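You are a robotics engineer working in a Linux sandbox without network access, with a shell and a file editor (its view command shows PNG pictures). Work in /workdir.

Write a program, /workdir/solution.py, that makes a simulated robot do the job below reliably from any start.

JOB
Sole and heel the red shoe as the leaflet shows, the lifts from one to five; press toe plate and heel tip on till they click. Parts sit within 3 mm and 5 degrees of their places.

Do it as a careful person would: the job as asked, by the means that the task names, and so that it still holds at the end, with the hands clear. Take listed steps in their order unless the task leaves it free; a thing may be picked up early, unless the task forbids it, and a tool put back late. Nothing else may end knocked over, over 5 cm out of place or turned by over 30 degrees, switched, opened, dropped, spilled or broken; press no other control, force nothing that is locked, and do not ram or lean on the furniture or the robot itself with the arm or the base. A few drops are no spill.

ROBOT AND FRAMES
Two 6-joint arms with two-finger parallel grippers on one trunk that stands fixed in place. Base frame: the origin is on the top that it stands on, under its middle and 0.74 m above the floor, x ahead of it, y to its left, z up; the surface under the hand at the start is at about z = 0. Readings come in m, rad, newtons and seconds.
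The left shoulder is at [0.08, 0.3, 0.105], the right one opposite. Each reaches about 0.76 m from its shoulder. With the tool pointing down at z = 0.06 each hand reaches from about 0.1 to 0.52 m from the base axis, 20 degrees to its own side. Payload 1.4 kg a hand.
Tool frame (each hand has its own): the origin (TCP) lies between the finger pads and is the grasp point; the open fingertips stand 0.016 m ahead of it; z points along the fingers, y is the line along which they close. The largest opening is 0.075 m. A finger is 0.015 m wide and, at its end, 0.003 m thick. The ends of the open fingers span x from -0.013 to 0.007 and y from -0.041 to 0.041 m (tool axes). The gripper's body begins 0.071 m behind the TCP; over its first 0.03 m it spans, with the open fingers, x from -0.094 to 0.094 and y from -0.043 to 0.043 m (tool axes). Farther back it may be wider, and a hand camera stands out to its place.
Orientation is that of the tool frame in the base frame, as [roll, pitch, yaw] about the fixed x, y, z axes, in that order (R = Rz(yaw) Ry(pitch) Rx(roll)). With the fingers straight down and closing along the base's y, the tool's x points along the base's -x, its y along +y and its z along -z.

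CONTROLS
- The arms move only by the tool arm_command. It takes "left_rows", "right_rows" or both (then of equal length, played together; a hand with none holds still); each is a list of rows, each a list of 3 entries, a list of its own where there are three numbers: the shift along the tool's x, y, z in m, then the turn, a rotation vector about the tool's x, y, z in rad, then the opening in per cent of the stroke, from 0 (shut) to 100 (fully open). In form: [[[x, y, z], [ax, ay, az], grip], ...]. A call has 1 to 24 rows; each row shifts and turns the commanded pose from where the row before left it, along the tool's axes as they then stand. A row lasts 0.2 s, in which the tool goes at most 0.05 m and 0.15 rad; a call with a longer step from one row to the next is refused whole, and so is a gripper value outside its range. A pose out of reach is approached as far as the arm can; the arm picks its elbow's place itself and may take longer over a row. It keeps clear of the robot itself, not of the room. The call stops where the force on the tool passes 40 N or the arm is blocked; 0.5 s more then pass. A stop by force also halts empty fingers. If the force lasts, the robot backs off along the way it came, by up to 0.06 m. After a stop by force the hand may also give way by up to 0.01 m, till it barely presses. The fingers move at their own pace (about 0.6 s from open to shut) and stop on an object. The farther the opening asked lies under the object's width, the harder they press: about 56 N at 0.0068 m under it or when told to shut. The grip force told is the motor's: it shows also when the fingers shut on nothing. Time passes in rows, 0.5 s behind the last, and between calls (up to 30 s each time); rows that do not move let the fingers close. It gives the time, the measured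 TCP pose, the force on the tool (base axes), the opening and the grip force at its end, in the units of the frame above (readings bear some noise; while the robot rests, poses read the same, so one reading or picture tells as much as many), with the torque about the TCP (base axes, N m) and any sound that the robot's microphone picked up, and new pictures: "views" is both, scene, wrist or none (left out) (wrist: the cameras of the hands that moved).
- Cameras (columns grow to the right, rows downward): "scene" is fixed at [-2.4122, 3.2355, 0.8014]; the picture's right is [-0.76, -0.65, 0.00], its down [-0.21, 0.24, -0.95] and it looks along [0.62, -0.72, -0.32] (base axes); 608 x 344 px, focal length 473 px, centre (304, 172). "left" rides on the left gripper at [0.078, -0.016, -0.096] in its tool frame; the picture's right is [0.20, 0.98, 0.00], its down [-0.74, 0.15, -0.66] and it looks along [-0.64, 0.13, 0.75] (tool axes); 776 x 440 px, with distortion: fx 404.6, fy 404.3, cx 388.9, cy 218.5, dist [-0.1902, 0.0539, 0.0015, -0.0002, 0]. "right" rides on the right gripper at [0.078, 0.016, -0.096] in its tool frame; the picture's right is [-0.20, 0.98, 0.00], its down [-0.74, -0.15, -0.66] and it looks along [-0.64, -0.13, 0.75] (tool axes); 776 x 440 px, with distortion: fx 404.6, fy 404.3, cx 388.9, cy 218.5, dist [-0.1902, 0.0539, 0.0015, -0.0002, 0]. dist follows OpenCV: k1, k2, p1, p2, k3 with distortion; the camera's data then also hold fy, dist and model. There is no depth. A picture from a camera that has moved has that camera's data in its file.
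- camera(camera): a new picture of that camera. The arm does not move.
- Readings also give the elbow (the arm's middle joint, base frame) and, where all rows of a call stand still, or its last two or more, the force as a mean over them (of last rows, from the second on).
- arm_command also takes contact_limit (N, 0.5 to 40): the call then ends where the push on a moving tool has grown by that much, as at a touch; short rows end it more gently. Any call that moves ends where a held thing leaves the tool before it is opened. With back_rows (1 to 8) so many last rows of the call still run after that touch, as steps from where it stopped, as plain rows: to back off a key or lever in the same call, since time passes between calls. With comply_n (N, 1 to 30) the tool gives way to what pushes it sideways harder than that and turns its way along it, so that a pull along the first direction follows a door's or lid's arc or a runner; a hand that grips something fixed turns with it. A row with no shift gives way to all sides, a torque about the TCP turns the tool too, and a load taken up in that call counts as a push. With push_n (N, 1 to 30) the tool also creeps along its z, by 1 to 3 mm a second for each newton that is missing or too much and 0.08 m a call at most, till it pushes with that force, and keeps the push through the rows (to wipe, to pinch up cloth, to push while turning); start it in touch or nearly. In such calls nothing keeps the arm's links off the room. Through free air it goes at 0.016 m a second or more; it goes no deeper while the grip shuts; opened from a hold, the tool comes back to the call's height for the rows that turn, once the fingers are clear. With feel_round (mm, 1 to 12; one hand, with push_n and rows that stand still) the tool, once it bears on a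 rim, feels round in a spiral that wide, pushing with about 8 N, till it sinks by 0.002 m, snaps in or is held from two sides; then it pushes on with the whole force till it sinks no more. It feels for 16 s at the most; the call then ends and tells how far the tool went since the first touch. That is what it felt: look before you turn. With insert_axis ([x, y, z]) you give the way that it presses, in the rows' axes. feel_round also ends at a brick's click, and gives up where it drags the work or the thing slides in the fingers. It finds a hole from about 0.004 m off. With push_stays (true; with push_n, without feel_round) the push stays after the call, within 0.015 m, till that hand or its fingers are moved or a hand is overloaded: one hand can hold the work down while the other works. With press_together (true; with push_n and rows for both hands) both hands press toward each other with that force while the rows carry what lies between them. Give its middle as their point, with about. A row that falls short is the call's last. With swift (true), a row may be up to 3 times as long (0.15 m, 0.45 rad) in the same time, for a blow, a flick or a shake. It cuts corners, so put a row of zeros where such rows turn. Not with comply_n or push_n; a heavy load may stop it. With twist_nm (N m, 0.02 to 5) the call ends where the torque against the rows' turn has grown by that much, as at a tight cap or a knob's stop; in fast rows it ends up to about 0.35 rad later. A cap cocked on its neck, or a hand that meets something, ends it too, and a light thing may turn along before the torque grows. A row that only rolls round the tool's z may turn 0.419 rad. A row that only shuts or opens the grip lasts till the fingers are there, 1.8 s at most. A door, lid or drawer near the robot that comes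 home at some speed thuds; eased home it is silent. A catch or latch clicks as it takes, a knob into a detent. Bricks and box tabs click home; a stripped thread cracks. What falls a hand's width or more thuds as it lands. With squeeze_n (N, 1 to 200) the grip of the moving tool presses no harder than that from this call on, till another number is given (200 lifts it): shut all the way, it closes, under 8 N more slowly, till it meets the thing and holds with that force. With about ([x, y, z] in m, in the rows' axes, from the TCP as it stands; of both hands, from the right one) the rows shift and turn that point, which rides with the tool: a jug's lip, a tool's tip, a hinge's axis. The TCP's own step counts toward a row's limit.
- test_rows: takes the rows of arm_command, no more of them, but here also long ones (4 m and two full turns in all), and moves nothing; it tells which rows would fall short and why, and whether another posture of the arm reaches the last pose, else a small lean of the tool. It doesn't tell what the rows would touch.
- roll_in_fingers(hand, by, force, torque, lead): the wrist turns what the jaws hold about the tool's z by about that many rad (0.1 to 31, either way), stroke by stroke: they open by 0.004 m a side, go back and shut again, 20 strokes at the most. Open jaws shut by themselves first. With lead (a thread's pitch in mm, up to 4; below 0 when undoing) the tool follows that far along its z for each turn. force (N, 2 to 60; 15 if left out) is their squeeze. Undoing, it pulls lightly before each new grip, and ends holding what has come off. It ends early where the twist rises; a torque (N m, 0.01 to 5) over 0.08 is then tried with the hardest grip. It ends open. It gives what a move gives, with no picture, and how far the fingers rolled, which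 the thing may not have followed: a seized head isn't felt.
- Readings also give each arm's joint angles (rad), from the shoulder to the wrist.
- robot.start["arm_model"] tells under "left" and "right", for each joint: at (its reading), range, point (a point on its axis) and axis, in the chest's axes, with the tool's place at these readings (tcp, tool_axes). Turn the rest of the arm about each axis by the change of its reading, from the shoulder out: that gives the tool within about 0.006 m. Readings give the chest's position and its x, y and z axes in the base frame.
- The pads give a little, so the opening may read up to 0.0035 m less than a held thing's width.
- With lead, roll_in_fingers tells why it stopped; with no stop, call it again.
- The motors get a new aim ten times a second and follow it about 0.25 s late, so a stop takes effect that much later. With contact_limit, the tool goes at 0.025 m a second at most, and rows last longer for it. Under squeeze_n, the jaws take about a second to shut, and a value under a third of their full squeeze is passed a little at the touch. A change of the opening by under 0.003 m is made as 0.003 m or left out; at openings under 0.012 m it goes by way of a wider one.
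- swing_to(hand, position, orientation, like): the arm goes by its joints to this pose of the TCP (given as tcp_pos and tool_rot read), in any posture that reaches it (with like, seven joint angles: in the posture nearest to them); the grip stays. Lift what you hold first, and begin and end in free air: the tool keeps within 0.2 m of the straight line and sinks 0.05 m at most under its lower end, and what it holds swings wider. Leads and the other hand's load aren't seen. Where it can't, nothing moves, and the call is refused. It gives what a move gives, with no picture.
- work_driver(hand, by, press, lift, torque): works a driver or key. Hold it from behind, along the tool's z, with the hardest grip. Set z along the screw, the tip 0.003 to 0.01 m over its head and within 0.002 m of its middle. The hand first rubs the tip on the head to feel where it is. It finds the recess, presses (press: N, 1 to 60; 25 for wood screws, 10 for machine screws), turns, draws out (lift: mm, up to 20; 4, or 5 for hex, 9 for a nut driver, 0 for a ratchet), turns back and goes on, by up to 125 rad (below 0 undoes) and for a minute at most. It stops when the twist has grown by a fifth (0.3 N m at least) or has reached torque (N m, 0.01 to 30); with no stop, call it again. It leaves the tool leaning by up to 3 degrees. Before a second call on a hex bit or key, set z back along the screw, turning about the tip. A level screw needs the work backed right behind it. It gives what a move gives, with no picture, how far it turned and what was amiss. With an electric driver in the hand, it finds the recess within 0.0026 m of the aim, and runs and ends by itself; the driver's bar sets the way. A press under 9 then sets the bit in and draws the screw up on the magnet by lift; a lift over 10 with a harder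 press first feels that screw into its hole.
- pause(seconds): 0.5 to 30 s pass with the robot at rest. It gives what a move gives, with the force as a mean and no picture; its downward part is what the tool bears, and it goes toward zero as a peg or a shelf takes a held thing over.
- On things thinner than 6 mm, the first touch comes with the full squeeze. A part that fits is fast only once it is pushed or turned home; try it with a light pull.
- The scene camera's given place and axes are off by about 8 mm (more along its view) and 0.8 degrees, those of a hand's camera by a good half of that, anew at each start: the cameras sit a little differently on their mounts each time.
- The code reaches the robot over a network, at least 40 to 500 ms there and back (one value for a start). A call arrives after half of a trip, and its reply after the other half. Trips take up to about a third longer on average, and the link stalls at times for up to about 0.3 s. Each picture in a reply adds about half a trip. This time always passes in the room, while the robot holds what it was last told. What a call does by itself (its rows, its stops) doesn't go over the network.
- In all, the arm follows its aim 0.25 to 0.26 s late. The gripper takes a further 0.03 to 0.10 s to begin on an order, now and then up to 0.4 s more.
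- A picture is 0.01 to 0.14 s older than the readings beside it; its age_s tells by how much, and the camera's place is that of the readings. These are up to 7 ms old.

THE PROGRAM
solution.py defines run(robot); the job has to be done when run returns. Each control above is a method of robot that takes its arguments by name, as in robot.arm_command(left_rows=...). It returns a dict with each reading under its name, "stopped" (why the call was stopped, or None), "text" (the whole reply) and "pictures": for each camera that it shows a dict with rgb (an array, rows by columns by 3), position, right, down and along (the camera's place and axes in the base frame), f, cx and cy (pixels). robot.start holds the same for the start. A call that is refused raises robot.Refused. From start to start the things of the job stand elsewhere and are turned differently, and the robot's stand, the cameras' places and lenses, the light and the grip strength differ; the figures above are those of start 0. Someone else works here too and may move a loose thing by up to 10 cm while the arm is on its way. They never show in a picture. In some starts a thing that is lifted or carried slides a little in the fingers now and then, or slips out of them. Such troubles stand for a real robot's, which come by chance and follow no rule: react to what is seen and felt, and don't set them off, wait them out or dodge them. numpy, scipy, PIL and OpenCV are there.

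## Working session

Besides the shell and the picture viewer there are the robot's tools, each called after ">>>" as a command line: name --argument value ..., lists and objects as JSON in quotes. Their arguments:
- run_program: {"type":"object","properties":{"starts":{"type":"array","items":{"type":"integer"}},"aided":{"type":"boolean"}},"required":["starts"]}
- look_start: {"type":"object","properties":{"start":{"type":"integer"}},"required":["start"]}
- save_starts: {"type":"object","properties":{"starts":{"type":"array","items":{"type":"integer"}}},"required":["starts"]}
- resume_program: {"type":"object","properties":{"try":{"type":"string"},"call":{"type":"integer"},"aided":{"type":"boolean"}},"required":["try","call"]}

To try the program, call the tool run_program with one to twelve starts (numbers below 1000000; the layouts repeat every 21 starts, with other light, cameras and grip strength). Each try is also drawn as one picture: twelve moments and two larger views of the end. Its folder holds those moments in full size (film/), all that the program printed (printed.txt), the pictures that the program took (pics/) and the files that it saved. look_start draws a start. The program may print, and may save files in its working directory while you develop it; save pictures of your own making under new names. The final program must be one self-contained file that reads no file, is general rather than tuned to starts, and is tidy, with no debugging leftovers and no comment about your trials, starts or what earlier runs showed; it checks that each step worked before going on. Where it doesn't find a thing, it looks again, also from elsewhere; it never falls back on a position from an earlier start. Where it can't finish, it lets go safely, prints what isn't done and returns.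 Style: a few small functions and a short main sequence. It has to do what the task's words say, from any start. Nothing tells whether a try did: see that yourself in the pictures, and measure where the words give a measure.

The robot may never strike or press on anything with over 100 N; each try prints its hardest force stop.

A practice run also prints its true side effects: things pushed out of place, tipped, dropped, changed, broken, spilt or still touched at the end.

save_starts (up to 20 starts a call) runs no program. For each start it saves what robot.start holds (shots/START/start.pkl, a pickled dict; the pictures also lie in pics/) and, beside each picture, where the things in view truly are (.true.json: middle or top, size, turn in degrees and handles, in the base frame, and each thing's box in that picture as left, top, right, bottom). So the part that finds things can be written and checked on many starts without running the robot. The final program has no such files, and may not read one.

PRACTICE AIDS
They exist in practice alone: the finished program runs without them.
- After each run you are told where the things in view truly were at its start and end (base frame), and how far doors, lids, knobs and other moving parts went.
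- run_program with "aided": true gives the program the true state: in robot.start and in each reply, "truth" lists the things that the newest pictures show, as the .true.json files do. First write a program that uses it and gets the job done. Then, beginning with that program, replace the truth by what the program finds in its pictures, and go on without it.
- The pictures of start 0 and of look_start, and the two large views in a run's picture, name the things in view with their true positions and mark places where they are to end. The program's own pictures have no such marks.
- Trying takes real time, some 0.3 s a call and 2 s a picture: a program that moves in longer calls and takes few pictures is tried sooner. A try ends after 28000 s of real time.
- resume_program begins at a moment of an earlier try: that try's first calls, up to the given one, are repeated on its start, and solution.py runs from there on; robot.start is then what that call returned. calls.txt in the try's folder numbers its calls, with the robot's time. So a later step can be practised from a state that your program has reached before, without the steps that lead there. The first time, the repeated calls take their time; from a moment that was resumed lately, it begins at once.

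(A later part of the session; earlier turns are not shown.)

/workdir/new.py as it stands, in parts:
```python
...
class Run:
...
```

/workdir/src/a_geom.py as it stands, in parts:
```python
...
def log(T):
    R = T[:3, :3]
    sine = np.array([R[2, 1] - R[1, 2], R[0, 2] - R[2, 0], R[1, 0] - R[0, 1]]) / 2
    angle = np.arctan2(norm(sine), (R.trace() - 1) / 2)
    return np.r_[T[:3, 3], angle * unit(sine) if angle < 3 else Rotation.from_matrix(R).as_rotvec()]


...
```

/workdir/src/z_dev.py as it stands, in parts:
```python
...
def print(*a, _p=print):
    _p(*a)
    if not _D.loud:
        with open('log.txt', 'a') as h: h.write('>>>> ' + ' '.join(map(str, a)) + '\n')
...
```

```bash
cd /workdir; cat new.py st.py res.sh ed.py mont.py replay.py t_grip.py
```

```text
import glob,pickle,time,json,sys
for f in sorted(glob.glob('/workdir/src/[a-y]_*.py')): exec(compile(open(f).read(),f,'exec'))
from mont import mont
np.set_printoptions(precision=3,suppress=True,linewidth=200)
def draw(view,items,sc=1,box=None):
    im=view.rgb.astype(np.uint8)[:,:,::-1].copy()
    if box is None: box=(0,0,*CANVAS)
    x0,y0,x1,y1=box;im=cv2.resize(im[y0:y1,x0:x1],None,fx=sc,fy=sc,interpolation=cv2.INTER_CUBIC)
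    for it in items:
        p,n=view.edges(*it)
        if not len(p): continue
        uv=project(apply(it[1],p));d,f=view.measure(uv,n,2)
        for u,dd,ff in zip(uv,d,f):
            cv2.circle(im,tuple(np.rint(((u-[x0,y0]+.5)*sc-.5)*16).astype(int)),int(10*max(1,sc/2)),(0,255,0) if ff*np.exp(-(dd/1.2)**2)>.3 else (255,0,255),-1,cv2.LINE_AA,4)
    return im
class Fake:
    def __init__(s,start): s.start=start;s.next=start
    def camera(s,camera): return s.next
def tpart(x):
    n=x['name']
    if n=='heel lift': return LIFTS[int(np.argmin(np.abs(np.array([.05,.048,.046,.043,.041])-x['size'][1])))]
    return {'cork filler':CORK,'leather sole':SOLE,'rubber heel tip':HEEL_TIP,'shank':SHANK,'toe plate':TOE_PLATE}.get(n)
def tpose(x):
    p=tpart(x);m=(p.shape.points.min(0)+p.shape.points.max(0))/2
    return level([*x['centre'][:2],x['foot_top_z'][0]+p.foot],x['yaw']*DEG)@pose([-m[0],-m[1],0])
def md(v): return np.r_[v[:3]/MM,v[3:]/DEG].round(2)
class Run:
    def __init__(s,name):
        s.dir=glob.glob(f'/workdir/runs/{name}*')[0];s.log=pickle.load(open(s.dir+'/log.pkl','rb'))
        fs=sorted(glob.glob(s.dir+'/pics/*.png'),key=lambda f:int(f.split('/')[-1].split('_')[0]))
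        cams=[i for i,l in enumerate(s.log) if l[0]=='camera'];s.files=dict(zip(cams,fs[len(fs)-len(cams):]))
    def pic(s,n):
        p=dict(next(iter(s.log[n][2]['pictures'].values())));p['rgb']=cv2.imread(s.files[n])[:,:,::-1].copy();return p
    def crop(s,n,box,sc=4):
        im=cv2.imread(s.files[n])[::-1,::-1];x0,y0,x1,y1=box
        im=cv2.resize(im[y0:y1,x0:x1],None,fx=sc,fy=sc,interpolation=cv2.INTER_CUBIC);cv2.putText(im,str(n),(4,20),0,.7,(0,255,255),2);return im
from new import *
import io
def load(f):
    class U(pickle.Unpickler):
        def persistent_load(s,k): return None if k[0]=='robot' else PARTS[k[1]] if k[0]=='part' else globals()[k[1]]
    return U(open(f,'rb')).load()
def goto(w,R,n0,n1):
    for i in range(n0+1,n1+1):
        n,kw,r=R.log[i]
        for a in w.arms:
            if n=='arm_command' and a.hand+'_rows' in kw: a.read(r)
            if n=='camera' and kw['camera']==a.hand: a.stand(camera_pose(r['pictures'][a.hand])@inv(a.told_mount),a.q)
#!/bin/bash
# ./res.sh statefile ex.py : dev build that resumes from a saved world; ex.py defines _go(world)
cd /workdir
python - "$1" <<'PY'
import sys,base64,zlib
d=base64.b64encode(zlib.compress(open(sys.argv[1],'rb').read())).decode()
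open('tmp/_state.py','w').write(f'''
import base64 as _b, zlib as _z
def _run(robot):
    _go(_load(robot, _z.decompress(_b.b64decode("{d}"))))
''')
PY
./build.sh dev tmp/_state.py $2
def sub(f,a,b):
    f='/workdir/src/'+f;s=open(f).read(); assert s.count(a)==1,(f,a,s.count(a)); open(f,'w').write(s.replace(a,b))
def between(f,a,b,new):
    f='/workdir/src/'+f;s=open(f).read();i=s.index(a);j=len(s) if b is None else s.index(b,i);open(f,'w').write(s[:i]+new+s[j:])
import sys,cv2,numpy as np,glob
def mont(files,out,cols=2,sc=1.0,flip=True):
    ims=[]
    for f in files:
        im=cv2.imread(f) if isinstance(f,str) else f
        if flip: im=im[::-1,::-1].copy()
        if sc!=1: im=cv2.resize(im,None,fx=sc,fy=sc,interpolation=cv2.INTER_AREA if sc<1 else cv2.INTER_CUBIC)
        if isinstance(f,str): cv2.putText(im,f.split('/')[-1][:-4],(4,14),0,0.5,(0,255,255),1)
        ims.append(im)
    H=max(i.shape[0] for i in ims);W=max(i.shape[1] for i in ims)
    ims=[np.pad(i,((0,H-i.shape[0]),(0,W-i.shape[1]),(0,0))) for i in ims]
    while len(ims)%cols: ims.append(np.zeros_like(ims[0]))
    cv2.imwrite(out,np.vstack([np.hstack(ims[i:i+cols]) for i in range(0,len(ims),cols)]))
if __name__=='__main__':
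    mont(sys.argv[3:],'tmp/m.png',int(sys.argv[1]),float(sys.argv[2]))
"""replay a logged run through its own solution.py up to call n; gives the module's globals and the world"""
from new import Run,pickle,glob,np
import io,contextlib
class Stop(BaseException): pass
def replay(name,n,quiet=True,hook=None):
    r=Run(name);G={'__name__':'sol'};exec(compile(open(r.dir+'/solution.py').read(),'sol','exec'),G);G['_D'].save=False
    W=[];init=G['World'].__init__
    def i2(s,*a): init(s,*a);W.append(s)
    G['World'].__init__=i2
    class Rb:
        start=r.log[0][2];Refused=KeyError;k=0
        def __getattr__(s,name):
            def f(**kw):
                s.k+=1
                if s.k>n: raise Stop
                nm,_,rep=r.log[s.k];assert nm==name,(s.k,nm,name);rep=dict(rep)
                if nm=='camera': rep['pictures']={kw['camera']:r.pic(s.k)}
                return rep
            return f
    if hook: hook(G)
    try:
        with contextlib.redirect_stdout(io.StringIO()) if quiet else contextlib.nullcontext(): G['_run'](G['_Robot'](Rb()))
    except Stop: pass
    return G,W[0],r
from new import *
SH=level([.3414,.2072,.1187],-90*DEG)
st=pickle.load(open('shots/0/start.pkl','rb'))
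def lay(i):
    B={}
    for f in glob.glob(f'shots/{i}/pics/*.true.json'):
        for x in json.load(open(f))['things']:
            if x['name']=='parts board': B[SOLE_BOARD if x['size'][0]>.2 else HEEL_BOARD]=level([*x['centre'][:2],0],x['yaw']*DEG)
    return B
Arm.reaches=lambda *a:True
def world(i):
    w=World(Fake(st));w.shoe=w.add(shoe_shape(),SH,spread(1,1));B=lay(i)
    for p in SHANK,LIFTS[0]:
        w.place(p,B[p.board]@p.home);w.lay_out(p)
    return w
if __name__=='__main__':
  for i in range(20):
    w=world(i);out=[];t=time.time()
    for p in PARTS:
        try:
            a,g,o,d=choose_grip(w,p);T=w.places[p].pose@g.pose
            out.append(f"{p.name[:2]}{p.name[-1]}:{a.hand[0]}{'D' if d else ' '}{180-tilt(g.pose)/DEG:3.0f} g{(o-g.width)/MM:2.0f} e{ease(w,a,p,T,o):.1f}")
        except Failed as e: out.append(str(e))
        w.join(p)
    print(i,' | '.join(out),round(time.time()-t))
```

```bash
cd /workdir; sed -n 140,200p runs/020_start6/log.txt | cut -c1-190
```

```text
[183 222s]   look l shoe:0.75/1.0 loc [-0.  -0.1  0.4] F [ 3.8 -3.4  2.5]  seat [ 0.1  0.2  9.  -0.   0.2  0. ] T[0.2 0.6 9.2] yaw 0 tilt 0
[183 222s] thread toe plate
[185 223s]   look l shoe:0.74/1.0 loc [ 0.  -0.1  0.4] F [ 3.6 -5.6  2.7]  seat [-0.2  0.1  6.5  0.1  0.1  0. ] T[0.2 0.6 6.2] yaw 0 tilt 0
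[187 225s]   look l shoe:0.73/0.9 loc [-0.   0.   0.2] F [ 3.  -2.   4.9]  seat [-0.   0.3  1.7  0.1 -0.   0.1] T[0.2 0.6 1.2] yaw 0 tilt 0
[188 243s]    !! None ['the left tool went since the first touch: [-0.0002, -0.0001, -0.0002]']
[190 244s]   look l shoe:0.73/0.9 loc [-0.  -0.4  0. ] F [-2.6  4.5 -4.3]  seat [ 1.3  0.1  5.4 -0.3 -0.1 -0. ] T[ 2.2 -0.4  5.2] yaw 0 tilt 0
[192 245s]   look l shoe:0.74/0.9 loc [-0.1 -0.4  0. ] F [-2.   1.7 -2.8]  seat [ 1.1 -0.2  5.4 -0.3  0.  -0.1] T[ 1.2 -0.4  5.2] yaw 0 tilt 0
[194 247s]   look l shoe:0.74/1.0 loc [-0.  -0.4  0.1] F [ 2.  -4.5  3.2]  seat [-0.5 -1.1  4.3 -0.4  0.2 -0.2] T[ 0.2 -1.4  4.2] yaw 0 tilt 0
[196 248s]   look l shoe:0.75/0.9 loc [-0.  -0.2  0.1] F [-1.5  2.2 -3.7]  seat [-0.2 -0.4  5.5 -0.1  0.1 -0.2] T[ 0.2 -0.4  5.2] yaw 0 tilt 0
[198 250s]   look l shoe:0.73/0.9 loc [-0.  -0.2  0.2] F [ 3.1 -3.2  4.4]  seat [-0.2  0.1  1.6 -0.1  0.2 -0.2] T[ 0.2 -0.4  1.2] yaw 0 tilt 0
[199 268s]    !! None ['the left tool went since the first touch: [-0.0001, -0.0001, -0.0003]']
[201 269s]   look l shoe:0.74/1.0 loc [-0.2  0.   0.1] F [ 0.1 -0.8  0.7]  seat [ 0.9 -3.3  3.9 -1.2  0.1 -0. ] T[ 1.2 -3.4  4.2] yaw 0 tilt 1
[203 270s]   look l shoe:0.72/1.0 loc [ 0.  -0.3  0. ] F [ 1.  -2.9  4.7]  seat [ 0.6 -2.4  4.  -1.1 -0.1 -0.2] T[ 1.2 -2.4  4.2] yaw 0 tilt 1
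[205 272s]   look l shoe:0.75/0.9 loc [-0.  -0.3  0.1] F [ 2.5 -4.6  2.9]  seat [-0.1 -0.9  3.9 -0.6  0.1 -0.3] T[ 0.2 -1.4  4.2] yaw 0 tilt 1
[207 273s]   look l shoe:0.73/0.9 loc [-0.1 -0.4  0. ] F [-2.9  3.8 -3.3]  seat [ 0.4  0.1  5.8 -0.2 -0.  -0.1] T[ 1.2 -0.4  6.2] yaw 0 tilt 0
[209 274s]   look l shoe:0.72/0.9 loc [-0.1 -0.2  0.1] F [ 1.1 -3.5  1.7]  seat [-0.7  0.1  4.5 -0.3  0.  -0.2] T[ 0.2 -0.4  4.2] yaw 0 tilt 0
[211 276s]   look l shoe:0.74/1.0 loc [-0.1  0.2  0.2] F [ 0.9  0.1 -0.8]  seat [ 0.3  1.8  8.2  0.5 -0.1  0. ] T[0.2 2.6 8.2] yaw 0 tilt 0
[213 277s]   look l shoe:0.74/0.9 loc [-0.   0.   0.3] F [ 2.3 -2.9  2. ]  seat [-0.6  1.5  5.3  0.3  0.1  0.1] T[-0.8  1.6  5.2] yaw 0 tilt 0
[215 279s]   look l shoe:0.75/0.9 loc [-0.   0.1  0.2] F [-2.   4.9 -3.7]  seat [0.  1.3 6.7 0.2 0.  0. ] T[0.2 1.6 7.2] yaw 0 tilt 0
[217 280s]   look l shoe:0.73/0.9 loc [-0.1 -0.1  0.1] F [ 0.9 -3.2  6.2]  seat [-0.1  0.4  0.9 -0.2  0.1 -0. ] T[0.2 0.6 1.2] yaw 0 tilt 0
[218 298s]    !! None ['the left tool went since the first touch: [-0.0001, -0.0001, -0.0001]']
[220 299s]   look l shoe:0.74/0.9 loc [-0.  -0.3  0.1] F [-2.2  1.4 -2.4]  seat [ 0.9 -1.   3.8 -0.4 -0.1 -0.8] T[ 1.2 -1.4  4.2] yaw -1 tilt 0
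[222 300s]   look l shoe:0.73/0.9 loc [0.  0.1 0.1] F [ 1.1 -2.   2.7]  seat [ 1.4 -1.2  5.5 -0.2 -0.  -0.6] T[ 1.2 -0.4  5.2] yaw 0 tilt 0
[224 301s]   look l shoe:0.76/1.0 loc [ 0.  -0.4 -0. ] F [-3.   3.2 -3.2]  seat [ 1.3 -0.4  6.7 -0.3 -0.1 -0. ] T[ 1.2 -0.4  7.2] yaw 0 tilt 0
[226 303s]   look l shoe:0.74/1.0 loc [ 0.  -0.4  0.1] F [ 2.6 -4.1  2.2]  seat [-0.3 -1.7  4.6 -0.3 -0.   0. ] T[ 0.2 -2.4  5.2] yaw 0 tilt 0
[228 304s]   look l shoe:0.73/1.0 loc [ 0.1 -0.3  0.2] F [-1.7  1.4 -3.5]  seat [-0.2 -1.3  4.9 -0.2 -0.1 -0. ] T[ 0.2 -1.4  5.2] yaw 0 tilt 0
[230 306s]   look l shoe:0.74/1.0 loc [ 0.  -0.3 -0. ] F [-0.6  0.6  5. ]  seat [-0.1 -1.2  3.4  0.1  0.1  0. ] T[ 0.2 -1.4  4.2] yaw 0 tilt 0
[231 324s]    !! None ['the left tool went since the first touch: [0.0016, 0.0007, -0.0027]']
[233 324s]     check 0.90/0.9 True [-0.   0.3  0.4 -1.3  0.6  1.5]
[233 324s]   held 0.90/0.9 moved [-0.1  0.1  0.  -1.2  0.5  0.4] w 0.0224
[233 324s]   look l shoe:0.73/1.0 loc [ 0.  -0.2  0.1] F [-3.3  3.5 -3.7]  seat [-1.5 -0.1  3.7 -2.   1.3  1. ] T[-0.8 -0.4  4.2] yaw 1 tilt 2
[235 326s]   look l shoe:0.71/0.9 loc [-0.1  0.1  0.3] F [ 2.6 -4.7  2.8]  seat [-0.5 -0.8  2.5 -0.9  0.2  0.7] T[-0.8 -0.4  3.2] yaw 1 tilt 1
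[237 327s]   look l shoe:0.71/1.0 loc [-0.   0.1  0.1] F [ 3.  -5.   3.1]  seat [-1.7 -1.6  4.8 -0.3  0.6  0.4] T[-1.8 -1.4  5.2] yaw 0 tilt 1
[239 329s]   look l shoe:0.72/1.0 loc [0.  0.1 0.1] F [ 0.9  1.  -1.9]  seat [-1.6 -1.2  5.3 -0.2  0.7  0. ] T[-1.8 -1.4  5.2] yaw 0 tilt 1
[241 330s]   look l shoe:0.73/0.9 loc [-0.   0.1  0. ] F [-1.9  2.  -1.8]  seat [-0.   0.   6.8  0.1  0.3 -0.1] T[ 0.2 -0.4  7.2] yaw 0 tilt 0
[243 331s]   look l shoe:0.72/0.9 loc [-0.  -0.1  0. ] F [ 0.2 -0.8  1.1]  seat [ 0.1  0.   6.9 -0.   0.1 -0. ] T[ 0.2 -0.4  7.2] yaw 0 tilt 0
[245 333s]   look l shoe:0.74/0.9 loc [ 0.1 -0.1  0.1] F [ 1.1 -1.9  1. ]  seat [ 0.1 -0.   6.9  0.1  0.2 -0. ] T[ 0.2 -0.4  7.2] yaw 0 tilt 0
[247 334s]   look l shoe:0.73/0.9 loc [ 0.  -0.1 -0. ] F [ 0.  -0.2  0.9]  seat [ 0.6  0.4  6.3  0.1  0.2 -0. ] T[1.2 0.6 7.2] yaw 0 tilt 0
[249 336s]   look l shoe:0.70/0.9 loc [ 0.  -0.1  0.1] F [ 1.6 -2.9  4.8]  seat [ 0.2  0.3  1.3  0.2 -0.1 -0.1] T[0.2 0.6 1.2] yaw 0 tilt 0
[250 354s]    !! None ['the left tool went since the first touch: [-0.0001, -0.0001, -0.0002]']
[252 354s]   look l shoe:0.74/0.9 loc [-0.2  0.3 -0. ] F [-2.7  4.9 -4.2]  seat [ 2.  -2.   4.  -1.1 -0.2 -0.8] T[ 2.2 -1.4  4.2] yaw 0 tilt 1
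[254 356s]   look l shoe:0.73/0.9 loc [-0.1  0.1  0.1] F [ 3.  -4.3  4.9]  seat [ 2.  -2.   3.7 -0.5 -0.5 -0.6] T[ 2.2 -1.4  4.2] yaw 0 tilt 1
[256 357s]   look l shoe:0.72/0.9 loc [-0.1 -0.2  0. ] F [-0.5  0.  -0.5]  seat [ 0.7 -0.6  3.8 -0.3 -0.2 -0.1] T[ 1.2 -1.4  4.2] yaw 0 tilt 0
[258 359s]   look l shoe:0.70/0.9 loc [-0.  -0.3  0.1] F [ 1.4 -2.3  0.7]  seat [-0.6 -0.5  5.1 -0.2 -0.2 -0. ] T[ 0.2 -0.4  5.2] yaw 0 tilt 0
[260 360s]   look l shoe:0.71/0.9 loc [-0.1 -0.2  0.1] F [ 1.9 -3.1  2.3]  seat [-0.6 -0.2  1.3 -0.2 -0.3  0.1] T[ 0.2 -0.4  1.2] yaw 0 tilt 0
[261 378s]    !! None ['the left tool went since the first touch: [-0.0001, 0.0, -0.0001]']
[263 379s]   look l shoe:0.74/1.0 loc [-0.1 -0.  -0.1] F [-3.1  4.1 -2.8]  seat [-3.3 -5.2  3.8 -2.   1.1 -0.6] T[-2.8 -5.4  4.2] yaw -1 tilt 2
[265 380s]   look l shoe:0.75/1.0 loc [-0.2  0.  -0.1] F [-0.9  0.8  2. ]  seat [-3.3 -4.2  3.7 -1.7  1.  -0.6] T[-2.8 -4.4  4.2] yaw -1 tilt 2
[267 382s]   look l shoe:0.72/0.9 loc [-0.   0.   0.1] F [ 3.  -4.1  1.3]  seat [-0.3  0.3  3.6 -0.5  0.2 -0.2] T[0.2 0.6 4.2] yaw 0 tilt 1
[269 383s]   look l shoe:0.74/0.9 loc [-0.   0.2  0.1] F [ 2.4 -2.2  2.4]  seat [ 0.7  1.5  6.5 -0.1 -0.1 -0.2] T[1.2 1.6 7.2] yaw 0 tilt 0
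[271 385s]   look l shoe:0.74/0.9 loc [0.1 0.  0.1] F [ 1.3 -2.   1.6]  seat [ 0.4  1.3  6.1 -0.2 -0.1 -0.1] T[0.2 1.6 6.2] yaw 0 tilt 0
[273 387s]   look l shoe:0.72/0.9 loc [-0.1 -0.1  0.1] F [ 0.9 -3.7  5. ]  seat [-0.1  0.6  1.  -0.4 -0.  -0.1] T[0.2 0.6 1.2] yaw 0 tilt 0
[274 404s]    !! None ['the left tool went since the first touch: [-0.0001, -0.0002, -0.0001]']
[276 405s]   look l shoe:0.75/0.9 loc [ 0.1 -0.3 -0. ] F [-3.7  4.5 -2.4]  seat [0.3 1.3 6.1 0.  0.1 0. ] T[0.2 0.6 6.2] yaw 0 tilt 0
[278 407s]   look l shoe:0.72/0.9 loc [-0.   0.2  0.2] F [ 2.9 -3.5  2.4]  seat [-0.3 -0.5  4.3 -0.2  0.4 -0.2] T[ 0.2 -0.4  4.2] yaw 0 tilt 0
[280 408s]   look l shoe:0.72/0.9 loc [-0.1  0.1  0.1] F [ 0.3  1.4 -0.4]  seat [ 0.1 -1.4  5.3 -0.2  0.1 -0.3] T[ 0.2 -1.4  6.2] yaw 0 tilt 0
[282 410s]   look l shoe:0.71/0.9 loc [-0.1  0.3  0.1] F [ 2.2 -4.7  6.8]  seat [-0.2 -0.7  1.2  0.2 -0.2 -0.2] T[ 0.2 -0.4  1.2] yaw 0 tilt 0
[283 427s]    !! None ['the left tool went since the first touch: [-0.0004, -0.0001, 0.0]']
[285 428s]   look l shoe:0.72/1.0 loc [-0.3  0.3 -0. ] F [-1.7  3.  -2.4]  seat [-1.5 -3.7  3.4 -1.4  0.6  0.4] T[-1.8 -2.4  4.2] yaw 1 tilt 1
[285 428s]    thread -> False
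[285 428s] set_down left
```

```bash
cd /workdir; sed -n 535,680p runs/020_start6/log.txt | cut -c1-190
```

```text
[715 1037s]   grip left tilt 15 [ 0.1 -0.   0.   0.   0.  90. ] (np.float64(0.0668245), True) at [203.6 108.6   0.    0.1   0.  -74.2]
[715 1037s] pick left heel tip  
[718 1043s]   look l heelt:0.87/1.3 loc [ 0.2 -0.2  0.1] F [-0.2 -0.7  1.9] 
[720 1045s]   look l heelt:0.88/1.3 loc [-0.3 -0.1 -0.1] F [-0.4  1.2  1.5] 
[723 1048s]   look l heelt:0.85/1.3 loc [-0.2 -0.2 -0.1] F [-0.6  1.4  1.6] 
[725 1049s]   look l heelt:0.80/1.3 loc [-0.4  0.  -0.1] F [0.3 0.1 4.6] 
[727 1050s]   look l heelt:0.80/1.3 loc [-0.4 -0.2 -0.1] F [ 2.1 -0.8  9.5] 
[729 1052s]   look l heelt:0.82/1.3 loc [-0.3 -0.2 -0.1] F [ 1.8 -0.9  8.6] 
[731 1053s]   look l heelt:0.85/1.3 loc [-0.5 -0.1 -0.2] F [ 1.3  0.8 12.9] 
[734 1058s]   held 0.60/1.1 moved [ 0.2  0.1  0.1  0.1 -0.  -0.3] w 0.0515
[734 1058s]   look l  loc [0. 0. 0.] F [-0.3 -1.3 -2.3] 
[734 1058s] insert heel tip
[736 1063s]     check 0.65/1.1 True [-0.8 -1.  -0.9  8.6 -0.7 -1.3]
[736 1063s]   held 0.65/1.1 moved [-1.  -1.2 -1.   8.5 -0.7 -1.1] w 0.0515
[736 1063s]   look l shoe:0.65/0.8 loc [0.1 0.5 0.1] F [-3.3  2.5 -4.1]  seat [-1.1 -3.5 21.2  8.4 -0.7 -1.1] T[-0.4 -2.4 23.7] yaw 1 tilt 1
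[738 1065s]     check 0.54/1.2 False [-0.2 -0.1  0.1  0.   0.   0. ]
[738 1065s]     check 0.64/1.2 True [ 0.7 -3.1  3.6 -2.1  0.9  0.9]
[738 1065s]   held 0.64/1.2 moved [ 0.7 -3.1  3.6 -2.1  0.9  0.9] w 0.0538
[738 1065s]   look l shoe:0.62/0.8 loc [0.7 0.2 0.2] F [ 0.4 -1.  -0.7]  seat [ 0.9 -2.1 13.4 -2.1  1.   0.9] T[ 1.6  1.6 12.7] yaw 1 tilt 9
[740 1067s]   look l shoe:0.63/0.8 loc [0.7 0.1 0.3] F [-0.5  0.1  0.4]  seat [ 1.1 -2.1 13.3 -2.   1.   0.9] T[ 1.6  2.6 12.7] yaw 1 tilt 9
[740 1067s] thread heel tip
[742 1069s]   look l shoe:0.61/0.8 loc [ 0.4 -0.   0.3] F [ 4.2 -2.7  2.7]  seat [-0.4 -0.1  5.6 -0.3  0.3  0.1] T[0.6 3.6 4.7] yaw 1 tilt 7
[744 1071s]   look l shoe:0.72/0.8 loc [ 0.  -0.1  0.3] F [ 2.3 -1.5  9.7]  seat [-0.1  0.7  3.6  0.4  0.1  0.1] T[0.6 4.6 3.7] yaw 1 tilt 7
[745 1089s]    !! None ['the left tool went since the first touch: [-0.0003, -0.0002, 0.0002]']
[747 1090s]   look l shoe:0.76/0.8 loc [0.2 0.1 0.3] F [-0.2  0.3 -0.5]  seat [-1.4 -7.9  6.5 -1.9  0.  -0.4] T[-1.4 -3.4  5.7] yaw 0 tilt 9
[749 1091s]   held 0.82/1.2 moved [ 0.1 -0.   0.   0.   0.  -0.3] w 0.0534
[749 1091s]   look l shoe:0.74/0.8 loc [0.2 0.2 0.3] F [ 0.1  0.8 -0.1]  seat [-0.3 -5.1  5.6 -1.4  0.  -0.8] T[-0.4 -1.4  4.7] yaw 0 tilt 8
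[751 1093s]   look l shoe:0.70/0.8 loc [0.3 0.1 0.3] F [-3.2  1.6 -2.2]  seat [-0.4 -2.   5.3 -0.7  0.2 -0. ] T[-0.4  1.6  4.7] yaw 1 tilt 8
[753 1094s]   look l shoe:0.69/0.8 loc [ 0.4 -0.   0.5] F [0.2 0.  1.3]  seat [ 0.4  0.1  5.3  0.2 -0.2 -0. ] T[0.6 4.6 4.7] yaw 1 tilt 7
[755 1096s]   look l shoe:0.70/0.8 loc [ 0.  -0.1  0.2] F [ 2.9 -0.3 11.7]  seat [ 0.5  0.9  3.4  0.8 -0.3  0. ] T[0.6 4.6 3.7] yaw 1 tilt 6
[756 1114s]    !! None ['the left tool went since the first touch: [0.0, 0.0005, 0.0003]']
[758 1115s]   look l shoe:0.76/0.8 loc [0.1 0.1 0.3] F [-4.6  1.1 -3.5]  seat [-2.8 -4.9  5.8 -1.9  1.3 -0.6] T[-2.4 -0.4  4.7] yaw 0 tilt 9
[760 1116s]   look l shoe:0.71/0.8 loc [ 0.2 -0.1  0.4] F [ 4.5 -2.1  2.2]  seat [-2.9 -3.   5.4 -1.   0.5 -0.1] T[-2.4  0.6  4.7] yaw 0 tilt 8
[762 1118s]   look l shoe:0.69/0.8 loc [0.4 0.3 0.5] F [ 3.3 -1.3  2. ]  seat [-0.   0.9  5.2  0.   0.2 -0.3] T[0.6 5.6 4.7] yaw 0 tilt 7
[764 1120s]   look l shoe:0.69/0.8 loc [ 0.1 -0.1  0.2] F [ 3.1 -1.1 11.9]  seat [-0.4  1.4  3.1  0.3 -0.1 -0.1] T[-0.4  4.6  2.7] yaw 0 tilt 7
[765 1137s]    !! None ['the left tool went since the first touch: [0.0, 0.0003, 0.0003]']
[767 1138s]   look l shoe:0.76/0.8 loc [0.1 0.1 0.2] F [-4.3  3.  -3.5]  seat [-3.4 -5.6  6.3 -1.5  0.7 -0.5] T[-3.4 -1.4  5.7] yaw 0 tilt 9
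[769 1140s]   look l shoe:0.75/0.8 loc [0.2 0.1 0.3] F [ 4.  -1.3  2.9]  seat [-2.3 -4.1  5.3 -1.   0.7 -0.6] T[-2.4 -0.4  4.7] yaw 0 tilt 8
[771 1141s]   look l shoe:0.73/0.8 loc [0.3 0.2 0.5] F [-3.4  1.  -2.2]  seat [-1.6 -2.3  5.2 -0.3  0.3 -0.5] T[-1.4  1.6  4.7] yaw 0 tilt 8
[773 1142s]   look l shoe:0.71/0.8 loc [0.1 0.3 0.4] F [-1.5  0.4 -2.1]  seat [-0.3 -0.3  6.2  0.  -0.  -0.2] T[-0.4  3.6  5.7] yaw 1 tilt 7
[775 1144s]   look l shoe:0.71/0.8 loc [0.1 0.2 0.4] F [-1.4  0.7 -1.8]  seat [-0.1 -0.2  6.2  0.1 -0.  -0.2] T[-0.4  3.6  5.7] yaw 1 tilt 7
[777 1145s]   look l shoe:0.68/0.8 loc [0.1 0.2 0.3] F [-2.4  0.4 -2. ]  seat [ 0.5 -0.3  6.3  0.1  0.   0.4] T[0.6 3.6 5.7] yaw 1 tilt 7
[779 1147s]   look l shoe:0.63/0.8 loc [0.3 0.6 0.3] F [ 4.5 -0.2  2.1]  seat [-0.1 -1.2  5.1 -0.1  0.1  0.5] T[0.6 2.6 4.7] yaw 1 tilt 7
[781 1148s]   look l shoe:0.68/0.8 loc [0.3 0.2 0.4] F [-0.6 -0.2 -2.6]  seat [ 0.6 -1.3  5.3 -0.  -0.2  0.1] T[0.6 2.6 4.7] yaw 1 tilt 7
[783 1150s]   look l shoe:0.71/0.8 loc [-0.1 -0.3  0.2] F [ 2.8 -1.6 10. ]  seat [ 0.3 -0.9  3.4  0.2 -0.3  0.1] T[0.6 2.6 3.7] yaw 1 tilt 7
[784 1168s]    !! None ['the left tool went since the first touch: [0.0, -0.0002, 0.0001]']
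[786 1168s]   look l shoe:0.77/0.8 loc [0.1 0.  0.3] F [-4.4  0.4 -2.9]  seat [ -0.9 -10.4   6.2  -3.    0.1  -0.7] T[-0.4 -6.4  5.7] yaw 0 tilt 10
[788 1170s]   look l shoe:0.74/0.8 loc [0.2 0.1 0.4] F [ 1.4 -0.2  2.6]  seat [ 0.5 -5.4  5.7 -1.6 -0.1 -0.5] T[ 0.6 -1.4  4.7] yaw 0 tilt 9
[790 1172s]   held 0.67/1.2 moved [-0.   0.   0.  -0.   0.   0.3] w 0.0534
[790 1172s]   look l shoe:0.70/0.8 loc [0.2 0.1 0.4] F [ 4.1 -1.1  2.6]  seat [ 0.8 -0.8  5.1 -0.4 -0.  -0.1] T[0.6 3.6 4.7] yaw 1 tilt 8
[792 1173s]   look l shoe:0.72/0.8 loc [0.1 0.  0.4] F [ 2.1 -1.2  0.3]  seat [ 0.8 -0.7  5.2 -0.4 -0.  -0.1] T[0.6 3.6 4.7] yaw 1 tilt 8
[794 1175s]   look l shoe:0.70/0.8 loc [0.2 0.2 0.4] F [ 2.7 -1.   2.1]  seat [ 0.3  0.8  5.9  0.4  0.2 -0.2] T[0.6 4.6 5.7] yaw 1 tilt 7
[796 1176s]   look l shoe:0.68/0.8 loc [0.1 0.3 0.3] F [0.3 0.2 0.1]  seat [0.6 0.8 6.3 0.3 0.2 0.1] T[0.6 4.6 5.7] yaw 1 tilt 7
[798 1178s]   look l shoe:0.69/0.8 loc [0.3 0.  0.4] F [ 4.  -2.7  3.1]  seat [ 0.8 -0.4  6.   0.2 -0.1  0.2] T[1.6 3.6 5.7] yaw 1 tilt 7
[800 1180s]   look l shoe:0.70/0.8 loc [-0.1 -0.1  0.2] F [ 2.9 -1.2 11.5]  seat [ 0.8 -0.3  3.3  0.2 -0.2  0.3] T[0.6 3.6 3.7] yaw 1 tilt 7
[801 1197s]    !! None ['the left tool went since the first touch: [0.0, 0.0004, 0.0003]']
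[803 1198s]   held 0.68/1.2 moved [ 0.2 -0.1  0.   0.   0.1  0.3] w 0.0534
[803 1198s]   look l shoe:0.74/0.8 loc [ 0.2 -0.1  0.3] F [-4.5  1.6 -3.7]  seat [-2.2 -3.9  5.6 -1.4  0.9  0.2] T[-2.4  0.6  4.7] yaw 1 tilt 9
[805 1199s]   held 0.65/1.2 moved [-0.1  0.1 -0.  -0.  -0.1 -0.3] w 0.0534
[805 1199s]   look l shoe:0.72/0.8 loc [ 0.1 -0.2  0.3] F [ 3.9 -1.8  2.7]  seat [-2.7 -2.3  4.7 -0.8  0.8 -0. ] T[-2.4  1.6  4.7] yaw 1 tilt 8
[807 1201s]   look l shoe:0.69/0.8 loc [ 0.3 -0.3  0.3] F [ 3.2 -2.1  1.4]  seat [-2.3  0.1  5.1 -0.1  0.3  0.2] T[-1.4  3.6  4.7] yaw 1 tilt 8
[809 1202s]   look l shoe:0.70/0.8 loc [-0.   0.2  0.3] F [-0.5  0.7 -1.3]  seat [-1.5  0.5  6.   0.1  0.2 -0.1] T[-1.4  4.6  5.7] yaw 1 tilt 7
[811 1204s]   look l shoe:0.69/0.8 loc [0.1 0.1 0.4] F [ 3.8 -1.8  2.2]  seat [-1.  -0.1  6.3  0.1  0.  -0.1] T[-1.4  3.6  5.7] yaw 1 tilt 8
[813 1206s]   look l shoe:0.70/0.8 loc [-0.2  0.1  0.1] F [ 3.8 -1.2 11.3]  seat [-1.1 -0.1  3.1  0.4 -0.1 -0.1] T[-1.4  3.6  3.7] yaw 1 tilt 7
[814 1223s]    !! None ['the left tool went since the first touch: [0.0001, 0.0004, 0.0002]']
[816 1224s]   look l shoe:0.75/0.8 loc [ 0.1 -0.   0.3] F [-0.8  1.8 -1.7]  seat [-3.1 -3.5  5.3 -1.1  0.6  0.2] T[-3.4  0.6  4.7] yaw 1 tilt 9
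[818 1226s]   look l shoe:0.71/0.8 loc [0.1 0.1 0.4] F [0.1 0.2 1. ]  seat [-1.6 -0.4  5.3 -0.7  0.5  0.1] T[-1.4  3.6  4.7] yaw 1 tilt 8
[820 1227s]   look l shoe:0.70/0.8 loc [0.  0.1 0.3] F [ 3.8 -1.3  2.1]  seat [-0.8  1.   4.4 -0.4  0.3 -0. ] T[-0.4  4.6  4.7] yaw 1 tilt 8
[822 1229s]   look l shoe:0.70/0.8 loc [ 0.2 -0.   0.4] F [ 0.3 -1.2 -1.6]  seat [-0.7  0.8  5.3 -0.3  0.2  0.1] T[-0.4  4.6  4.7] yaw 1 tilt 8
[824 1230s]   look l shoe:0.69/0.8 loc [0.1 0.2 0.3] F [-2.   1.6 -3.3]  seat [ 0.1  2.   6.8  0.   0.1 -0.1] T[-0.4  5.6  6.7] yaw 1 tilt 8
[826 1232s]   look l shoe:0.69/0.8 loc [-0.1  0.2  0.2] F [ 4.2 -0.5  8.9]  seat [ 0.2  2.4  2.9  0.4 -0.   0. ] T[0.6 6.6 2.7] yaw 1 tilt 7
[827 1250s]    !! None ['the left tool went since the first touch: [0.0, -0.0001, 0.0002]']
[829 1251s]   held 0.74/1.2 moved [ 0.1 -0.1  0.1  0.2  0.  -0.6] w 0.0534
[829 1251s]   look l shoe:0.77/0.8 loc [ 0.2 -0.1  0.3] F [-5.6  0.8 -3.3]  seat [ -0.6 -10.2   6.4  -2.6   0.1  -1.3] T[-0.4 -6.4  5.7] yaw 0 tilt 11
[831 1252s]   held 0.84/1.2 moved [-0.   0.2 -0.1 -0.2 -0.   0.5] w 0.0534
[831 1252s]   look l shoe:0.75/0.8 loc [ 0.3 -0.5  0.5] F [ 3.3 -1.9  1.6]  seat [ 0.6 -5.6  5.5 -1.6 -0.3 -0.2] T[ 1.6 -1.4  5.7] yaw 0 tilt 9
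[833 1254s]   look l shoe:0.73/0.8 loc [ 0.1 -0.1  0.3] F [ 3.  -1.6  0.7]  seat [-0.2 -3.   5.8 -0.4  0.   0. ] T[-0.4  0.6  5.7] yaw 1 tilt 8
[835 1256s]   look l shoe:0.73/0.8 loc [ 0.2 -0.2  0.4] F [-2.1  1.3 -1.1]  seat [ 0.  -2.6  5.8 -0.2 -0.   0.1] T[0.6 1.6 5.7] yaw 1 tilt 8
[837 1257s]   look l shoe:0.72/0.8 loc [ 0.2 -0.2  0.4] F [2.3 0.2 1.1]  seat [ 0.3 -1.5  5.9  0.  -0.1 -0.1] T[0.6 2.6 5.7] yaw 1 tilt 8
[839 1259s]   look l shoe:0.72/0.8 loc [-0.1 -0.1  0.2] F [2.8 0.1 9.7]  seat [ 0.4 -0.9  3.   0.7 -0.2 -0. ] T[0.6 2.6 3.7] yaw 1 tilt 7
[840 1276s]    !! None ['the left tool went since the first touch: [0.0002, 0.0005, 0.0003]']
[842 1277s]     check 0.70/1.2 True [ 1.9 -1.1  0.3  5.4  3.2  1.4]
[842 1277s]   held 0.70/1.2 moved [ 1.7 -1.2  0.3  5.6  3.2  1.4] w 0.0534
[842 1277s]   look l shoe:0.76/0.7 loc [0.1 0.1 0.3] F [-3.5  2.9 -2.4]  seat [-2.1 -7.5  5.3  4.1  4.3  0.7] T[-3.4 -2.4  4.7] yaw 0 tilt 10
[842 1277s]    thread -> False
[842 1277s] set_down left
[843 1282s]    !! stopped in row 14 (left hand): the force on the tool passed its limit at 62 []
>>>> The left arm did not get through.
[843 1282s] recover
[843 1282s] set_down left
[844 1285s]    !! stopped in row 12 (left hand): the force on the tool passed its limit at 53 []
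[848 1290s] advance heel tip
[848 1290s] seek heel tip
[850 1294s]   look l shoe:0.81/1.3 loc [ 0.2  0.3 -0. ] F [ 1.6 -1.   2.8] 
[850 1294s] confirm heel tip
[852 1298s]   look l heelt:0.76/1.3 loc [-0.1  0.2  0. ] F [-1.4  2.  -0.4] 
[852 1298s]    confirm -> True
[852 1298s] choose_grip heel tip
[853 1298s]   grip left tilt 15 [ 0.1 -0.   0.   0.   0.  90. ] (np.float64(0.0668245), True) at [219.5 109.3   1.8  -0.3  -4.6 -44.8]
[853 1298s] pick left heel tip  
[856 1305s]   look l  loc [0. 0. 0.] F [-0.3 -1.6  2. ] 
>>>> The heel tip is not where it was.
[856 1305s] recover
[859 1309s] advance heel tip
[859 1309s] seek heel tip
[861 1314s]   look l shoe:0.79/0.5 loc [ 0.2  0.3 -0.3] F [ 0.8 -0.1  1.7] 
[861 1314s] confirm heel tip
[863 1316s]   look l heelt:0.76/1.3 loc [-0.2  0.1 -0. ] F [ 2.8 -1.7  0.7] 
[863 1316s]    confirm -> True
[863 1316s] choose_grip heel tip
[864 1316s]   grip left tilt 32 [ 0.1 -0.   0.   0.   0.  90. ] (np.float64(0.0668245), True) at [220.3 108.7   0.6   0.   -5.  -44.7]
[864 1316s] pick left heel tip  
[867 1324s]   look l shoe:0.71/0.5 heelt:0.55/1.4 loc [0.3 0.1 0.1] F [ 0.5  1.2 -0.9] 
[869 1326s]   look l heelt:0.61/1.4 loc [ 0.1  0.3 -0. ] F [-0.5  1.3  0.8] 
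[872 1329s]   look l heelt:0.75/1.4 loc [ 0.2  0.2 -0.2] F [-1.4  1.4  0.3] 
[874 1331s]   look l heelt:0.71/1.4 loc [ 0.2  0.1 -0.2] F [-0.8 -0.4  0.1] 
[877 1334s]   held 0.60/1.1 moved [ 0.3  0.  -0.2  0.  -0.  -0.2] w 0.0525
[877 1334s]   look l  loc [0. 0. 0.] F [-0.2 -0.2 -2.8] 
[877 1334s] insert heel tip
[879 1340s]     check 0.56/1.1 False [ 0.2  0.  -0.1 -0.  -0.1 -0.3]
[879 1340s]     check 0.56/1.1 False [ 0.2  0.  -0.1 -0.  -0.1 -0.3]
[879 1340s]   held 0.56/1.1 moved [-0.1  0.   0.  -0.1 -0.  -0. ] w 0.0525
[879 1340s]   look l shoe:0.62/0.7 loc [-0.2  0.2 -0.5] F [0.  0.6 1.4]  seat [ 0.6 -0.8 23.3 -0.6 -0.1 -0.5] T[ 0.6  0.6 22.7] yaw 0 tilt 0
[881 1341s]     check 0.59/1.1 False [ 0.3  0.  -0.1 -0.  -0.1  0.2]
[881 1341s]     check 0.59/1.1 False [ 0.3  0.  -0.1 -0.  -0.1  0.2]
[881 1341s]   held 0.58/1.1 moved [ 0.1 -0.  -0.   0.  -0.1  0.5] w 0.0534
[881 1341s]   look l shoe:0.65/0.9 loc [-0.3  0.  -0.2] F [ 2.6 -0.6  2.4]  seat [ 0.7 -0.2  8.8 -0.3 -0.1  0.3] T[0.6 0.6 8.7] yaw 1 tilt 0
[883 1343s]     check 0.58/1.1 False [ 0.2 -0.  -0.2  0.  -0.2  0. ]
[883 1343s]     check 0.58/1.1 False [ 0.2 -0.  -0.2  0.  -0.2  0. ]
[883 1343s]   held 0.59/1.1 moved [-0.1 -0.  -0.   0.1 -0.  -0.2] w 0.0534
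[883 1343s]   look l shoe:0.65/0.9 loc [-0.1  0.1 -0.2] F [1.1 0.1 1. ]  seat [ 0.3 -0.3  8.8 -0.1 -0.2  0.3] T[-0.4  0.6  8.7] yaw 1 tilt 0
[883 1343s] thread heel tip
[885 1345s]   held 0.61/1.1 moved [-0.1  0.  -0.  -0.   0.  -0.3] w 0.0534
[885 1345s]   look l shoe:0.67/0.9 loc [-0.3 -0.2 -0.2] F [ 2.6 -1.6  1.8]  seat [-0.4 -0.1  5.3 -0.1  0.2  0. ] T[-0.4  0.6  5.7] yaw 1 tilt 0
[887 1347s]     check 0.49/1.1 False [-0.1 -0.3 -0.4  0.6 -0.1 -0.4]
[887 1347s]     check 0.49/1.1 False [-0.1 -0.3 -0.4  0.6 -0.1 -0.4]
[887 1347s]   held 0.49/1.1 moved [-0.1 -0.3 -0.2  0.6  0.  -0.2] w 0.0534
[887 1347s]   look l shoe:0.67/0.9 loc [-0.2 -0.5 -0.2] F [ 0.8 -0.4  6. ]  seat [ 0.1 -0.7  1.4  0.6  0.1 -0.2] T[ 0.6 -0.4  1.7] yaw 1 tilt 1
[888 1365s]    !! None ['the left tool went since the first touch: [0.0001, 0.0003, -0.0002]']
[890 1366s]     check 0.55/1.1 False [ 0.1  0.1 -0.2 -0.3 -0.2  0. ]
[890 1366s]     check 0.55/1.1 False [ 0.1  0.1 -0.2 -0.3 -0.2  0. ]
[890 1366s]   held 0.55/1.1 moved [ 0.2  0.3  0.2 -0.9 -0.1  0.4] w 0.0534
[890 1366s]   look l shoe:0.66/0.9 loc [ 0.2 -0.9 -0.2] F [-2.5  1.1 -2.6]  seat [-1.6  1.3  5.4 -1.1  0.5  0.8] T[-1.4  1.6  5.7] yaw 1 tilt 1
[892 1367s]     check 0.59/1.1 False [ 0.1  0.1 -0.2 -0.3 -0.2 -0. ]
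[892 1367s]     check 0.59/1.1 False [ 0.1  0.1 -0.2 -0.3 -0.2 -0. ]
[892 1367s]   held 0.59/1.1 moved [ 0.  -0.  -0.   0.   0.  -0.1] w 0.0534
```

```bash
cd /workdir; ls; cat > tmp/a.py <<'E'
from st import *
import sys
for run,calls in [('020_start6',[842,843,844]),('020_start7',[211,212,213,236,237,239,241,368,514,515,516]),('020_start13',[111,112,113])]:
    R=Run(run);print(run)
    for n in calls:
        nm,kw,r=R.log[n]
        if nm!='arm_command': print(n,nm);continue
        print(n,len(kw.get('left_rows',[])),r['stopped'],np.array(r['left_tcp_pos']),np.array(r['left_tool_rot']),'q',np.array(r['left_joint angles']),'F',r['left_ft_force'],'elb',r['left_elbow'])
        print('   ',[l for l in r['text'].split('\n') if l.startswith('stopped') or 'touch' in l or 'back' in l])
E
python tmp/a.py
```

```text
base.py
build.sh
bun.py
c.py
collect.py
crop.py
ed.py
ex1.py
ex2.py
ex3.py
ex4.py
ex5.py
ex6.py
ex7.py
feas.py
fing.py
fitkin.py
fr.py
fr2.py
fr3.py
gauge.py
geo.py
kfit.py
kin.py
lib.py
log.txt
mba.py
mba0.py
mkset.py
models.py
mont.py
new.py
old_src
old_src2
ortho.py
pics
plot.py
replay.py
res.sh
runs
sfm.py
shots
show.py
solution.py
src
st.py
start0
t1.py
t2.py
t3.py
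t4.py
t5.py
t6.py
t7.py
t8.py
t9.py
t_fing.py
t_grip.py
t_plan.py
t_reach.py
t_read.py
t_shoe.py
t_spot.py
t_spot2.py
t_surv.py
t_world.py
tmp
020_start6
842 camera
843 14 stopped in row 14 (left hand): the force on the tool passed its limit at 62 N (the readings are from after the stop); the commanded pose is now the measured one [0.219 0.111 0.099] [-3.031  0.113 -2.972] q [ 0.745 -0.14   0.     2.053  1.073  1.592  0.908] F [-3.1, 3.6, 0.7] elb [0.048, 0.3109, 0.366]
    ['stopped in row 14 (left hand): the force on the tool passed its limit at 62 N (the readings are from after the stop); the commanded pose is now the measured one']
844 12 stopped in row 12 (left hand): the force on the tool passed its limit at 53 N (the readings are from after the stop); the commanded pose is now the measured one [0.219 0.108 0.099] [-3.019  0.112 -2.958] q [ 0.749 -0.141  0.     2.053  1.065  1.587  0.923] F [-1.5, 1.6, -1.8] elb [0.0469, 0.312, 0.366]
    ['stopped in row 12 (left hand): the force on the tool passed its limit at 53 N (the readings are from after the stop); the commanded pose is now the measured one']
020_start7
211 camera
212 21 stopped in row 21 (left hand): the force on the tool passed its limit at 40 N (the readings are from after the stop); the commanded pose is now the measured one [0.165 0.094 0.099] [-3.046  0.103 -2.902] q [ 0.967 -0.218  0.     2.114  1.121  1.632  1.199] F [-2.4, 1.6, -0.4] elb [0.0389, 0.3312, 0.3631]
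    ['stopped in row 21 (left hand): the force on the tool passed its limit at 40 N (the readings are from after the stop); the commanded pose is now the measured one']
213 12 stopped in row 12 (left hand): the force on the tool passed its limit at 58 N (the readings are from after the stop); the commanded pose is now the measured one [0.163 0.095 0.097] [-3.046  0.11  -2.913] q [ 0.974 -0.227  0.     2.128  1.112  1.637  1.194] F [-2.4, 2.3, 1.1] elb [0.038, 0.333, 0.362]
    ['stopped in row 12 (left hand): the force on the tool passed its limit at 58 N (the readings are from after the stop); the commanded pose is now the measured one']
236 camera
237 22 stopped in row 20 (left hand): the force on the tool passed its limit at 55 N (the readings are from after the stop); the commanded pose is now the measured one [0.286 0.145 0.154] [ 3.004 -0.025  0.4  ] q [ 0.721 -0.19   0.     1.894  1.304  1.532 -2.021] F [-1.5, 3.2, 3.6] elb [0.038, 0.32, 0.364]
    ['stopped in row 20 (left hand): the force on the tool passed its limit at 55 N (the readings are from after the stop); the commanded pose is now the measured one']
239 10 None [0.139 0.116 0.068] [ 3.135 -0.354 -2.932] q [0.752 0.003 0.    2.164 1.189 1.286 0.929] F [-17.3, 1.6, 2.6] elb [0.0751, 0.286, 0.3692]
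    []
241 6 stopped in row 4 (left hand): the force on the tool passed its limit at 43 N (the readings are from after the stop); the commanded pose is now the measured one [0.136 0.116 0.07 ] [ 3.129 -0.372 -2.929] q [0.752 0.003 0.    2.164 1.201 1.274 0.929] F [-7.0, 0.4, 6.1] elb [0.0751, 0.286, 0.3692]
    ['stopped in row 4 (left hand): the force on the tool passed its limit at 43 N (the readings are from after the stop); the commanded pose is now the measured one']
368 4 stopped in row 4 (left hand): the arm was blocked (hand on something outside); the commanded pose is now the measured one [0.19  0.129 0.039] [-3.087  0.059  0.293] q [ 1.082 -0.147  0.     2.3    1.052  1.522 -1.77 ] F [-2.2, -0.6, 7.4] elb [0.0511, 0.3162, 0.3661]
    ['stopped in row 4 (left hand): the arm was blocked (hand on something outside); the commanded pose is now the measured one']
514 camera
515 20 None [0.08  0.059 0.145] [-2.962  0.248 -2.853] q [ 1.506 -0.262  0.     1.963  1.314  1.848  1.754] F [-0.5, 2.6, -2.5] elb [0.0571, 0.348, 0.3601]
    []
516 14 None [0.073 0.05  0.159] [-2.915  0.201 -2.852] q [ 1.51  -0.271  0.     1.923  1.309  1.813  1.754] F [-2.6, -0.1, 1.0] elb [0.057, 0.351, 0.3591]
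    []
020_start13
111 camera
112 2 None [0.341 0.158 0.15 ] [-3.11  -0.253 -1.602] q [0.204 0.024 0.    1.766 1.276 1.328 1.756] F [-0.5, -0.7, 0.7] elb [0.0861, 0.295, 0.3688]
    []
113 10 stopped in row 3 (left hand): the force on the tool passed its limit at 50 N (the readings are from after the stop); the commanded pose is now the measured one [0.341 0.159 0.151] [-3.086 -0.229 -1.615] q [0.216 0.01  0.    1.773 1.264 1.356 1.759] F [2.3, -1.7, -3.3] elb [0.0819, 0.2949, 0.3691]
    ['stopped in row 3 (left hand): the force on the tool passed its limit at 50 N (the readings are from after the stop); the commanded pose is now the measured one']
```

```bash
cd /workdir; ls runs/020_start7/film; cat runs/020_start7/printed.txt | tail -30 | cut -c1-300
```

```text
00_0s.png
01_46s.png
02_73s.png
03_109s.png
04_154s.png
05_191s.png
06_264s.png
07_328s.png
08_475s.png
09_688s.png
10_795s.png
11_911s.png
The left arm did not get through.
The left arm did not get through.
The toe plate slipped from the fingers.
The left arm did not get through.
Stopped: the toe plate lies out of reach. Not done: toe plate, lift 1, lift 2, lift 3, lift 4, lift 5, heel tip.
cpu 81
```

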